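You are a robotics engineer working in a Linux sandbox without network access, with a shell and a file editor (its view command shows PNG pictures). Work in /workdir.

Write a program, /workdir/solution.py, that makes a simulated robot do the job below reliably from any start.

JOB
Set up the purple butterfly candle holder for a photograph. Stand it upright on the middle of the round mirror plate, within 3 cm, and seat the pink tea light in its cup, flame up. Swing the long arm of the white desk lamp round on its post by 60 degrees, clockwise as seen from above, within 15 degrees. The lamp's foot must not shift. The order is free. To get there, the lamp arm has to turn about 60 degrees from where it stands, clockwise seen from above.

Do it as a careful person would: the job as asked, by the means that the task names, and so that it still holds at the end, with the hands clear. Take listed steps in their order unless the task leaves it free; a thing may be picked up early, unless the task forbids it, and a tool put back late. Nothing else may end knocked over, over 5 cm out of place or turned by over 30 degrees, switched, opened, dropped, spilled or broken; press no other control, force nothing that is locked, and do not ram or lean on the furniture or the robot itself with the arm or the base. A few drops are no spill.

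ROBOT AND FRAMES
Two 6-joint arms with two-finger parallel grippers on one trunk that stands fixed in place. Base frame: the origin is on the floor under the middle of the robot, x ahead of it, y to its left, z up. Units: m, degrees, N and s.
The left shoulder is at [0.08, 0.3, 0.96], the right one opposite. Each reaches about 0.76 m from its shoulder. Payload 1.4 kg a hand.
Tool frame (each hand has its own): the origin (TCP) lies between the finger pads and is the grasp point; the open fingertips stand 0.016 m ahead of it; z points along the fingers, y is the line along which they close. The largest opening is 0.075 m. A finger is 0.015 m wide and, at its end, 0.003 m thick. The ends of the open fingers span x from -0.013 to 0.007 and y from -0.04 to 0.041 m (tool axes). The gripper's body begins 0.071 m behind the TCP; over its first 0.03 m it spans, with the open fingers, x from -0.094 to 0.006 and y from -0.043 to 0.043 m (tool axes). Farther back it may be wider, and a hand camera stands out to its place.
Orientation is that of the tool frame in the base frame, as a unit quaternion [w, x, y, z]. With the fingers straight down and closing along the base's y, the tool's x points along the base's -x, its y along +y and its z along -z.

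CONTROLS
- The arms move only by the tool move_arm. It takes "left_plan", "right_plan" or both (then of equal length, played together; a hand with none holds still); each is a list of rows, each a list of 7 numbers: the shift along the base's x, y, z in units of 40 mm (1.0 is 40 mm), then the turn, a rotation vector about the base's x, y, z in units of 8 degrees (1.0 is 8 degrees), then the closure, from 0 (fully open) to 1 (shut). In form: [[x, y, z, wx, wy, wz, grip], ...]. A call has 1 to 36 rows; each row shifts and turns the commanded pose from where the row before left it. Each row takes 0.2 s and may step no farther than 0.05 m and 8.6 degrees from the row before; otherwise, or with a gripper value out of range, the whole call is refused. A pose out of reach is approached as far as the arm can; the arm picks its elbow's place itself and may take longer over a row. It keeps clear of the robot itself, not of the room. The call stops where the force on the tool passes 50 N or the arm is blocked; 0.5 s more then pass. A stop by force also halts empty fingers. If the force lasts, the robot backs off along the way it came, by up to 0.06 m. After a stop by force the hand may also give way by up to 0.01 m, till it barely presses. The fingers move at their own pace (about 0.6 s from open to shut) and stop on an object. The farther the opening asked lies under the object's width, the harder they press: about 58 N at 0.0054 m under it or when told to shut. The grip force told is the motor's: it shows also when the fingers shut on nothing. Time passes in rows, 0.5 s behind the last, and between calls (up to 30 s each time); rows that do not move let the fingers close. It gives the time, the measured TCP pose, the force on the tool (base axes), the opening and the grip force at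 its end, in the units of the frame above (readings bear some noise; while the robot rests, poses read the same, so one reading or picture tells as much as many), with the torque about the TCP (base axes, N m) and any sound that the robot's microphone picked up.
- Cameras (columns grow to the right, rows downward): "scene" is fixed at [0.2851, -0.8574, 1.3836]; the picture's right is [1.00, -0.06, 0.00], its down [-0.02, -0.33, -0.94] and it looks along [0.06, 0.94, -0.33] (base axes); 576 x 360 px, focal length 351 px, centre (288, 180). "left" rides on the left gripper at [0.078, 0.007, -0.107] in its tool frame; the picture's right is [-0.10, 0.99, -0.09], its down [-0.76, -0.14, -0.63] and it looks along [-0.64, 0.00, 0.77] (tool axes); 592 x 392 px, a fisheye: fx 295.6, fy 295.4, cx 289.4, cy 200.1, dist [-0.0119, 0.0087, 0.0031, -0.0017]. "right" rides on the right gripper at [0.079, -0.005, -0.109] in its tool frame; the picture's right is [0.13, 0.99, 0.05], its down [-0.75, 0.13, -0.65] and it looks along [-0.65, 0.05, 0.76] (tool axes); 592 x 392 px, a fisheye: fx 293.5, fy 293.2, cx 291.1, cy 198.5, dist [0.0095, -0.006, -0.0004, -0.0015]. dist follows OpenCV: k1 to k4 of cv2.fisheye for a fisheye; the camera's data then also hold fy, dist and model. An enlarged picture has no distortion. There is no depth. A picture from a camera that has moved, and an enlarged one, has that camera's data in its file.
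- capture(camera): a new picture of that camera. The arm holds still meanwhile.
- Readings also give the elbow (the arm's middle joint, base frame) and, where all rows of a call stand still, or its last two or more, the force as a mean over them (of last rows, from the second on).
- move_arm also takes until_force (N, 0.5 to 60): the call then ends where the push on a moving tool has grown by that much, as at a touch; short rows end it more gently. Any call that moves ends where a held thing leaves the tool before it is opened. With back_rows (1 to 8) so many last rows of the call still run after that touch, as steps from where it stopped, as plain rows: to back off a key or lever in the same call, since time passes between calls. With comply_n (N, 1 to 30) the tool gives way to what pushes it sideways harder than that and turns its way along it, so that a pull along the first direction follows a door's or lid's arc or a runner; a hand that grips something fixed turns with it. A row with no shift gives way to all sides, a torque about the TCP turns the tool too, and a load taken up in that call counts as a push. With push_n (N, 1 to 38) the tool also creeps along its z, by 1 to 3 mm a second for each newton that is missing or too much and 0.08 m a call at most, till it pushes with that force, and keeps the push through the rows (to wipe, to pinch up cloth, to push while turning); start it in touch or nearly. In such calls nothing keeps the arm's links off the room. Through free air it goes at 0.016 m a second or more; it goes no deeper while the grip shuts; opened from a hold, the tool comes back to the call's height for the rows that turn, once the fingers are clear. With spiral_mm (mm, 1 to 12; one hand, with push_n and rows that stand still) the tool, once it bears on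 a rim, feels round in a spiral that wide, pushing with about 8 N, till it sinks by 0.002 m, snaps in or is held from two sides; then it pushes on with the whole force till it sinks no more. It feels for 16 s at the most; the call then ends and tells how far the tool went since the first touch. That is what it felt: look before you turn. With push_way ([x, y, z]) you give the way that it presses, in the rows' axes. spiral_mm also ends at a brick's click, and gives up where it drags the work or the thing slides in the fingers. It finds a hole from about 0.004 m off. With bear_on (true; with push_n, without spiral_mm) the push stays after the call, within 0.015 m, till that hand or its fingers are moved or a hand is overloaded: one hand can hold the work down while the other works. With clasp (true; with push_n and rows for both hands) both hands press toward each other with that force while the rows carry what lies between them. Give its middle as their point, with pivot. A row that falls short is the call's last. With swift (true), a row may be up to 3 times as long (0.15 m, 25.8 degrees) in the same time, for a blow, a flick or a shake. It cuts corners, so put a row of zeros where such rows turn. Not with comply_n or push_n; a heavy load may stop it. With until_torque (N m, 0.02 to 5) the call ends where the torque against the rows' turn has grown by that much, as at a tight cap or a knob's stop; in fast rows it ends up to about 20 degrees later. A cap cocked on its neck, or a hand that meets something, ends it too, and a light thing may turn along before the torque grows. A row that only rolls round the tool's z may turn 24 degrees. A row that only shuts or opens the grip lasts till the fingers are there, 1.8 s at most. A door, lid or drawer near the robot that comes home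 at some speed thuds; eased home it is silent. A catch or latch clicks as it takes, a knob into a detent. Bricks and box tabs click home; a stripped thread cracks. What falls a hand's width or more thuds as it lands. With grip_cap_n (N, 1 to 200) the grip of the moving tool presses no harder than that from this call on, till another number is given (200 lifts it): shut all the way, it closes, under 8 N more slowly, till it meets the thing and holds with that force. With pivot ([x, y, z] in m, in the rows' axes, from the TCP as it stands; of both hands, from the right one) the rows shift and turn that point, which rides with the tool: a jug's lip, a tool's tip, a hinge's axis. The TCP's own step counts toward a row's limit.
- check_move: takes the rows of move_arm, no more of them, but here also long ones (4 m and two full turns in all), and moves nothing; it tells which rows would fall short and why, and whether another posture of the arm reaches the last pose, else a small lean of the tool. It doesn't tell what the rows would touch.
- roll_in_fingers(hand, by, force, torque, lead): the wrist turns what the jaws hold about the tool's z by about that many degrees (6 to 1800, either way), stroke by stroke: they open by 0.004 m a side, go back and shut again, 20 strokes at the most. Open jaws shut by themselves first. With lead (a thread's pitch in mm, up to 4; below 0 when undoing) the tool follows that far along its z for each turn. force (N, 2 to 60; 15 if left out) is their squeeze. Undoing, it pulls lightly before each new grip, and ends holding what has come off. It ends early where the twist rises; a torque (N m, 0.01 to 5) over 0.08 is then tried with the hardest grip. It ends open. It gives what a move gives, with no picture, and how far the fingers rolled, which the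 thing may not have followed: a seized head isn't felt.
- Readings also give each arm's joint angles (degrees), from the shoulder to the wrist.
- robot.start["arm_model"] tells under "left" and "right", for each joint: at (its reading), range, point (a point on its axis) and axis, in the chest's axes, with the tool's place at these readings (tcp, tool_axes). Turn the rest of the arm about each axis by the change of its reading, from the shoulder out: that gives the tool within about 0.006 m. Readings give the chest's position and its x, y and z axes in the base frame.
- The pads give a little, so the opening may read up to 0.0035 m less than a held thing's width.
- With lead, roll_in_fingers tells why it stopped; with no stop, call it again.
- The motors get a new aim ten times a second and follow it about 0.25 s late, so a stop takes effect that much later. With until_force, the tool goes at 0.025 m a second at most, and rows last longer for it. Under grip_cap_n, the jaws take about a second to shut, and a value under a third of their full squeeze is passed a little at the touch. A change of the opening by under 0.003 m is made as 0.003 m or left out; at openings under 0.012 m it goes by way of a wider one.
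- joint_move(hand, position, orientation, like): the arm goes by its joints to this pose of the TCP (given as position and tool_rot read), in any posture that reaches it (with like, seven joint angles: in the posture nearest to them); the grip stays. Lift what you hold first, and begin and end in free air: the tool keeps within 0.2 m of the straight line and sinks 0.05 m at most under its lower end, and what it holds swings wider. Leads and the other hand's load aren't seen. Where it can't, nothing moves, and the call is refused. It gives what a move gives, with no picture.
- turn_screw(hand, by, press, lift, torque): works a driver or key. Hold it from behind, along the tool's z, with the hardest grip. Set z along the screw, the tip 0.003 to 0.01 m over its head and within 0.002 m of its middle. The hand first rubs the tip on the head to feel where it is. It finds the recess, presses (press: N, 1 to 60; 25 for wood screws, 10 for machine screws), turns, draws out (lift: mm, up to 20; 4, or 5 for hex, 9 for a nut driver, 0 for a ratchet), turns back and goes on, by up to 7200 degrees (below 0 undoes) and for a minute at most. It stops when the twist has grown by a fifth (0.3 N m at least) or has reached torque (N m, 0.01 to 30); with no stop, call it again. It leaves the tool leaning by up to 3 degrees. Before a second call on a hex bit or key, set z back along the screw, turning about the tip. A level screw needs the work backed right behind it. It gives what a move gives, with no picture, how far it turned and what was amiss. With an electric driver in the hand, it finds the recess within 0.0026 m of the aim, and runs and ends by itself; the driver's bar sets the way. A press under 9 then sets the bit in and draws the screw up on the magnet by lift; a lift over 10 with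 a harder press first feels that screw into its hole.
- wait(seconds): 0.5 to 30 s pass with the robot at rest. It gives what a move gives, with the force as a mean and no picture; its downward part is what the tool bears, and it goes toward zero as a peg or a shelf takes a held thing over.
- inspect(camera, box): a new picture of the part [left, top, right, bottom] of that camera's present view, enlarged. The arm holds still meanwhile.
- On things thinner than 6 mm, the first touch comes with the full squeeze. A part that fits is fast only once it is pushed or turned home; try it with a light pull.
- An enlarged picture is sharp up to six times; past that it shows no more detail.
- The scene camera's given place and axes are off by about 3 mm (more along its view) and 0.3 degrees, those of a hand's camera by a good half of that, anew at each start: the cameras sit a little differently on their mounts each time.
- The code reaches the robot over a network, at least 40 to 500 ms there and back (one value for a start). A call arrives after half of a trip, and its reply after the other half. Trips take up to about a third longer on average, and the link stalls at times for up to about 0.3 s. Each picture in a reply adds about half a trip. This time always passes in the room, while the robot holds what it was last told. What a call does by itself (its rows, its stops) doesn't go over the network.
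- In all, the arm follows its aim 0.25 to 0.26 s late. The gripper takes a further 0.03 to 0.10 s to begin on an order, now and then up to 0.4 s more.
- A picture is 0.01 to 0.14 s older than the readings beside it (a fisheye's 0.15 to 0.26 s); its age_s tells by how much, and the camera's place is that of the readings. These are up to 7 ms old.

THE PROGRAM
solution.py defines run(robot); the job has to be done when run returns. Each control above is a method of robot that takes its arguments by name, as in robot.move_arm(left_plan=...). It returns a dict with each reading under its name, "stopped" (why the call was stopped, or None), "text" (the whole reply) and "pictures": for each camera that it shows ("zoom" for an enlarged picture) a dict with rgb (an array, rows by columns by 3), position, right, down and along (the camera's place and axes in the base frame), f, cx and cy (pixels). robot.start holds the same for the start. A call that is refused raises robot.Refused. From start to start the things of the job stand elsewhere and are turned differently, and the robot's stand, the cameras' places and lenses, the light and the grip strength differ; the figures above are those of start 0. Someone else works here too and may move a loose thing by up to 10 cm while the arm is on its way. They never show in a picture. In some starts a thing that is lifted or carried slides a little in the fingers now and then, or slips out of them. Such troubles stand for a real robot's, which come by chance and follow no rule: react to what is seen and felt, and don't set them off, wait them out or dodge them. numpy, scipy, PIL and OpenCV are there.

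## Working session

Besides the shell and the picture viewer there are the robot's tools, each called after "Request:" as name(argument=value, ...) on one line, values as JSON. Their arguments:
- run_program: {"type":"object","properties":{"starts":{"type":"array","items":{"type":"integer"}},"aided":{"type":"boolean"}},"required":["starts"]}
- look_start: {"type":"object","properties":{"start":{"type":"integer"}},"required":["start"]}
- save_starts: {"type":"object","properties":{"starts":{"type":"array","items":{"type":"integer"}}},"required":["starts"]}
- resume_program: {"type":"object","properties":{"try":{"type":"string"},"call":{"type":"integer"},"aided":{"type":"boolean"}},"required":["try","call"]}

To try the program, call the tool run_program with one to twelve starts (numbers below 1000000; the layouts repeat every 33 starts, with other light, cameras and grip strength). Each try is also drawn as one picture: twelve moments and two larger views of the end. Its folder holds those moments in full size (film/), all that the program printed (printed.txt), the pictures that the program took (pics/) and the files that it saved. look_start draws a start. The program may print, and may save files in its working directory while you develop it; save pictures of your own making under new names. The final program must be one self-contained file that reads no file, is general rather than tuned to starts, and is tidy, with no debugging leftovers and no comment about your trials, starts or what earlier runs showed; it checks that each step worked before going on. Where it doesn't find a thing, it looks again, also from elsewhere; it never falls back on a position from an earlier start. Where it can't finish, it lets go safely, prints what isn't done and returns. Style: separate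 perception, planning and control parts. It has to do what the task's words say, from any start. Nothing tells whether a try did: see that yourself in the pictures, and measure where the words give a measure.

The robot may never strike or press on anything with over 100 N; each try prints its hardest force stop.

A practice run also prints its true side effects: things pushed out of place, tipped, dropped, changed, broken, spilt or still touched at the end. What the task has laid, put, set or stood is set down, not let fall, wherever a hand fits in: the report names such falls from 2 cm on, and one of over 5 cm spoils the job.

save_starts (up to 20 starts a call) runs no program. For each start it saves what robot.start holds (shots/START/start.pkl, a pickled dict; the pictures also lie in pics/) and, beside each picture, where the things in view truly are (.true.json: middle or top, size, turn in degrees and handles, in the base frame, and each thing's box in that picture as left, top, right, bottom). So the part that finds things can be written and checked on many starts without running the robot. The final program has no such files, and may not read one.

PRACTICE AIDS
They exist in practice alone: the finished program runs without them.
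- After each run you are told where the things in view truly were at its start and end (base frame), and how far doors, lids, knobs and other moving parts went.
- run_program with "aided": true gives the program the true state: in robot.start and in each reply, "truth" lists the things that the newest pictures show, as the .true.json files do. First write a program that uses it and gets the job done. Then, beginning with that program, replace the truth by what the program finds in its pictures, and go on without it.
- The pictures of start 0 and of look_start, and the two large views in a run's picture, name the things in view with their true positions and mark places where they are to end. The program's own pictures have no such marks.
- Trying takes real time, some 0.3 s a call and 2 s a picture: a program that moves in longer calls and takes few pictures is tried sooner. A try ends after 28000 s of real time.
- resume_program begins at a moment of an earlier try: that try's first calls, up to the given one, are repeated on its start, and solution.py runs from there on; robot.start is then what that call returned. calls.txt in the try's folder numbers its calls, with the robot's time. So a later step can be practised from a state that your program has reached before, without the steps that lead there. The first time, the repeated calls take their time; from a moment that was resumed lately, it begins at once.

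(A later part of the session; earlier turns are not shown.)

View /workdir/dev/foot_overlay.png

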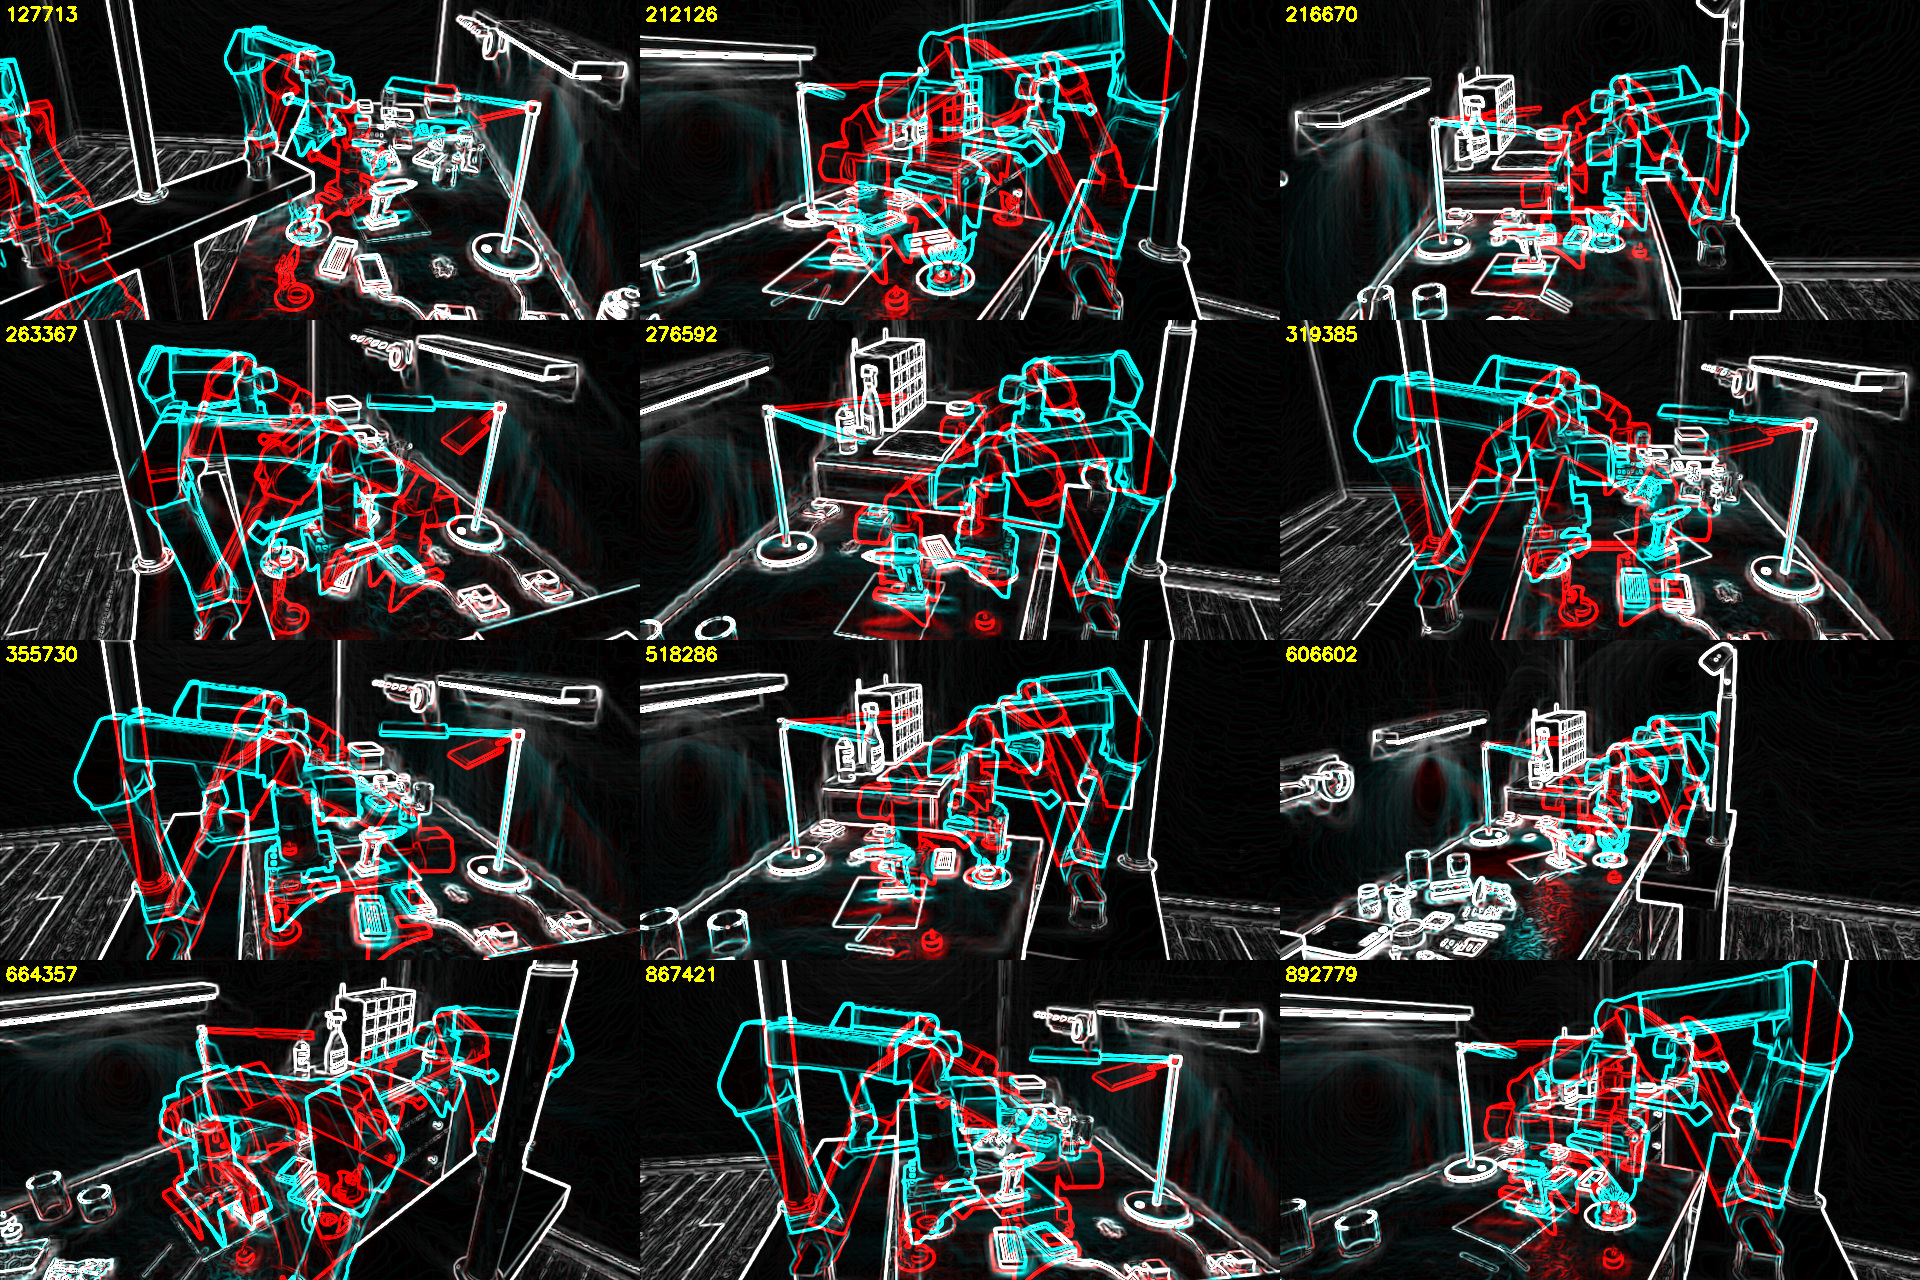

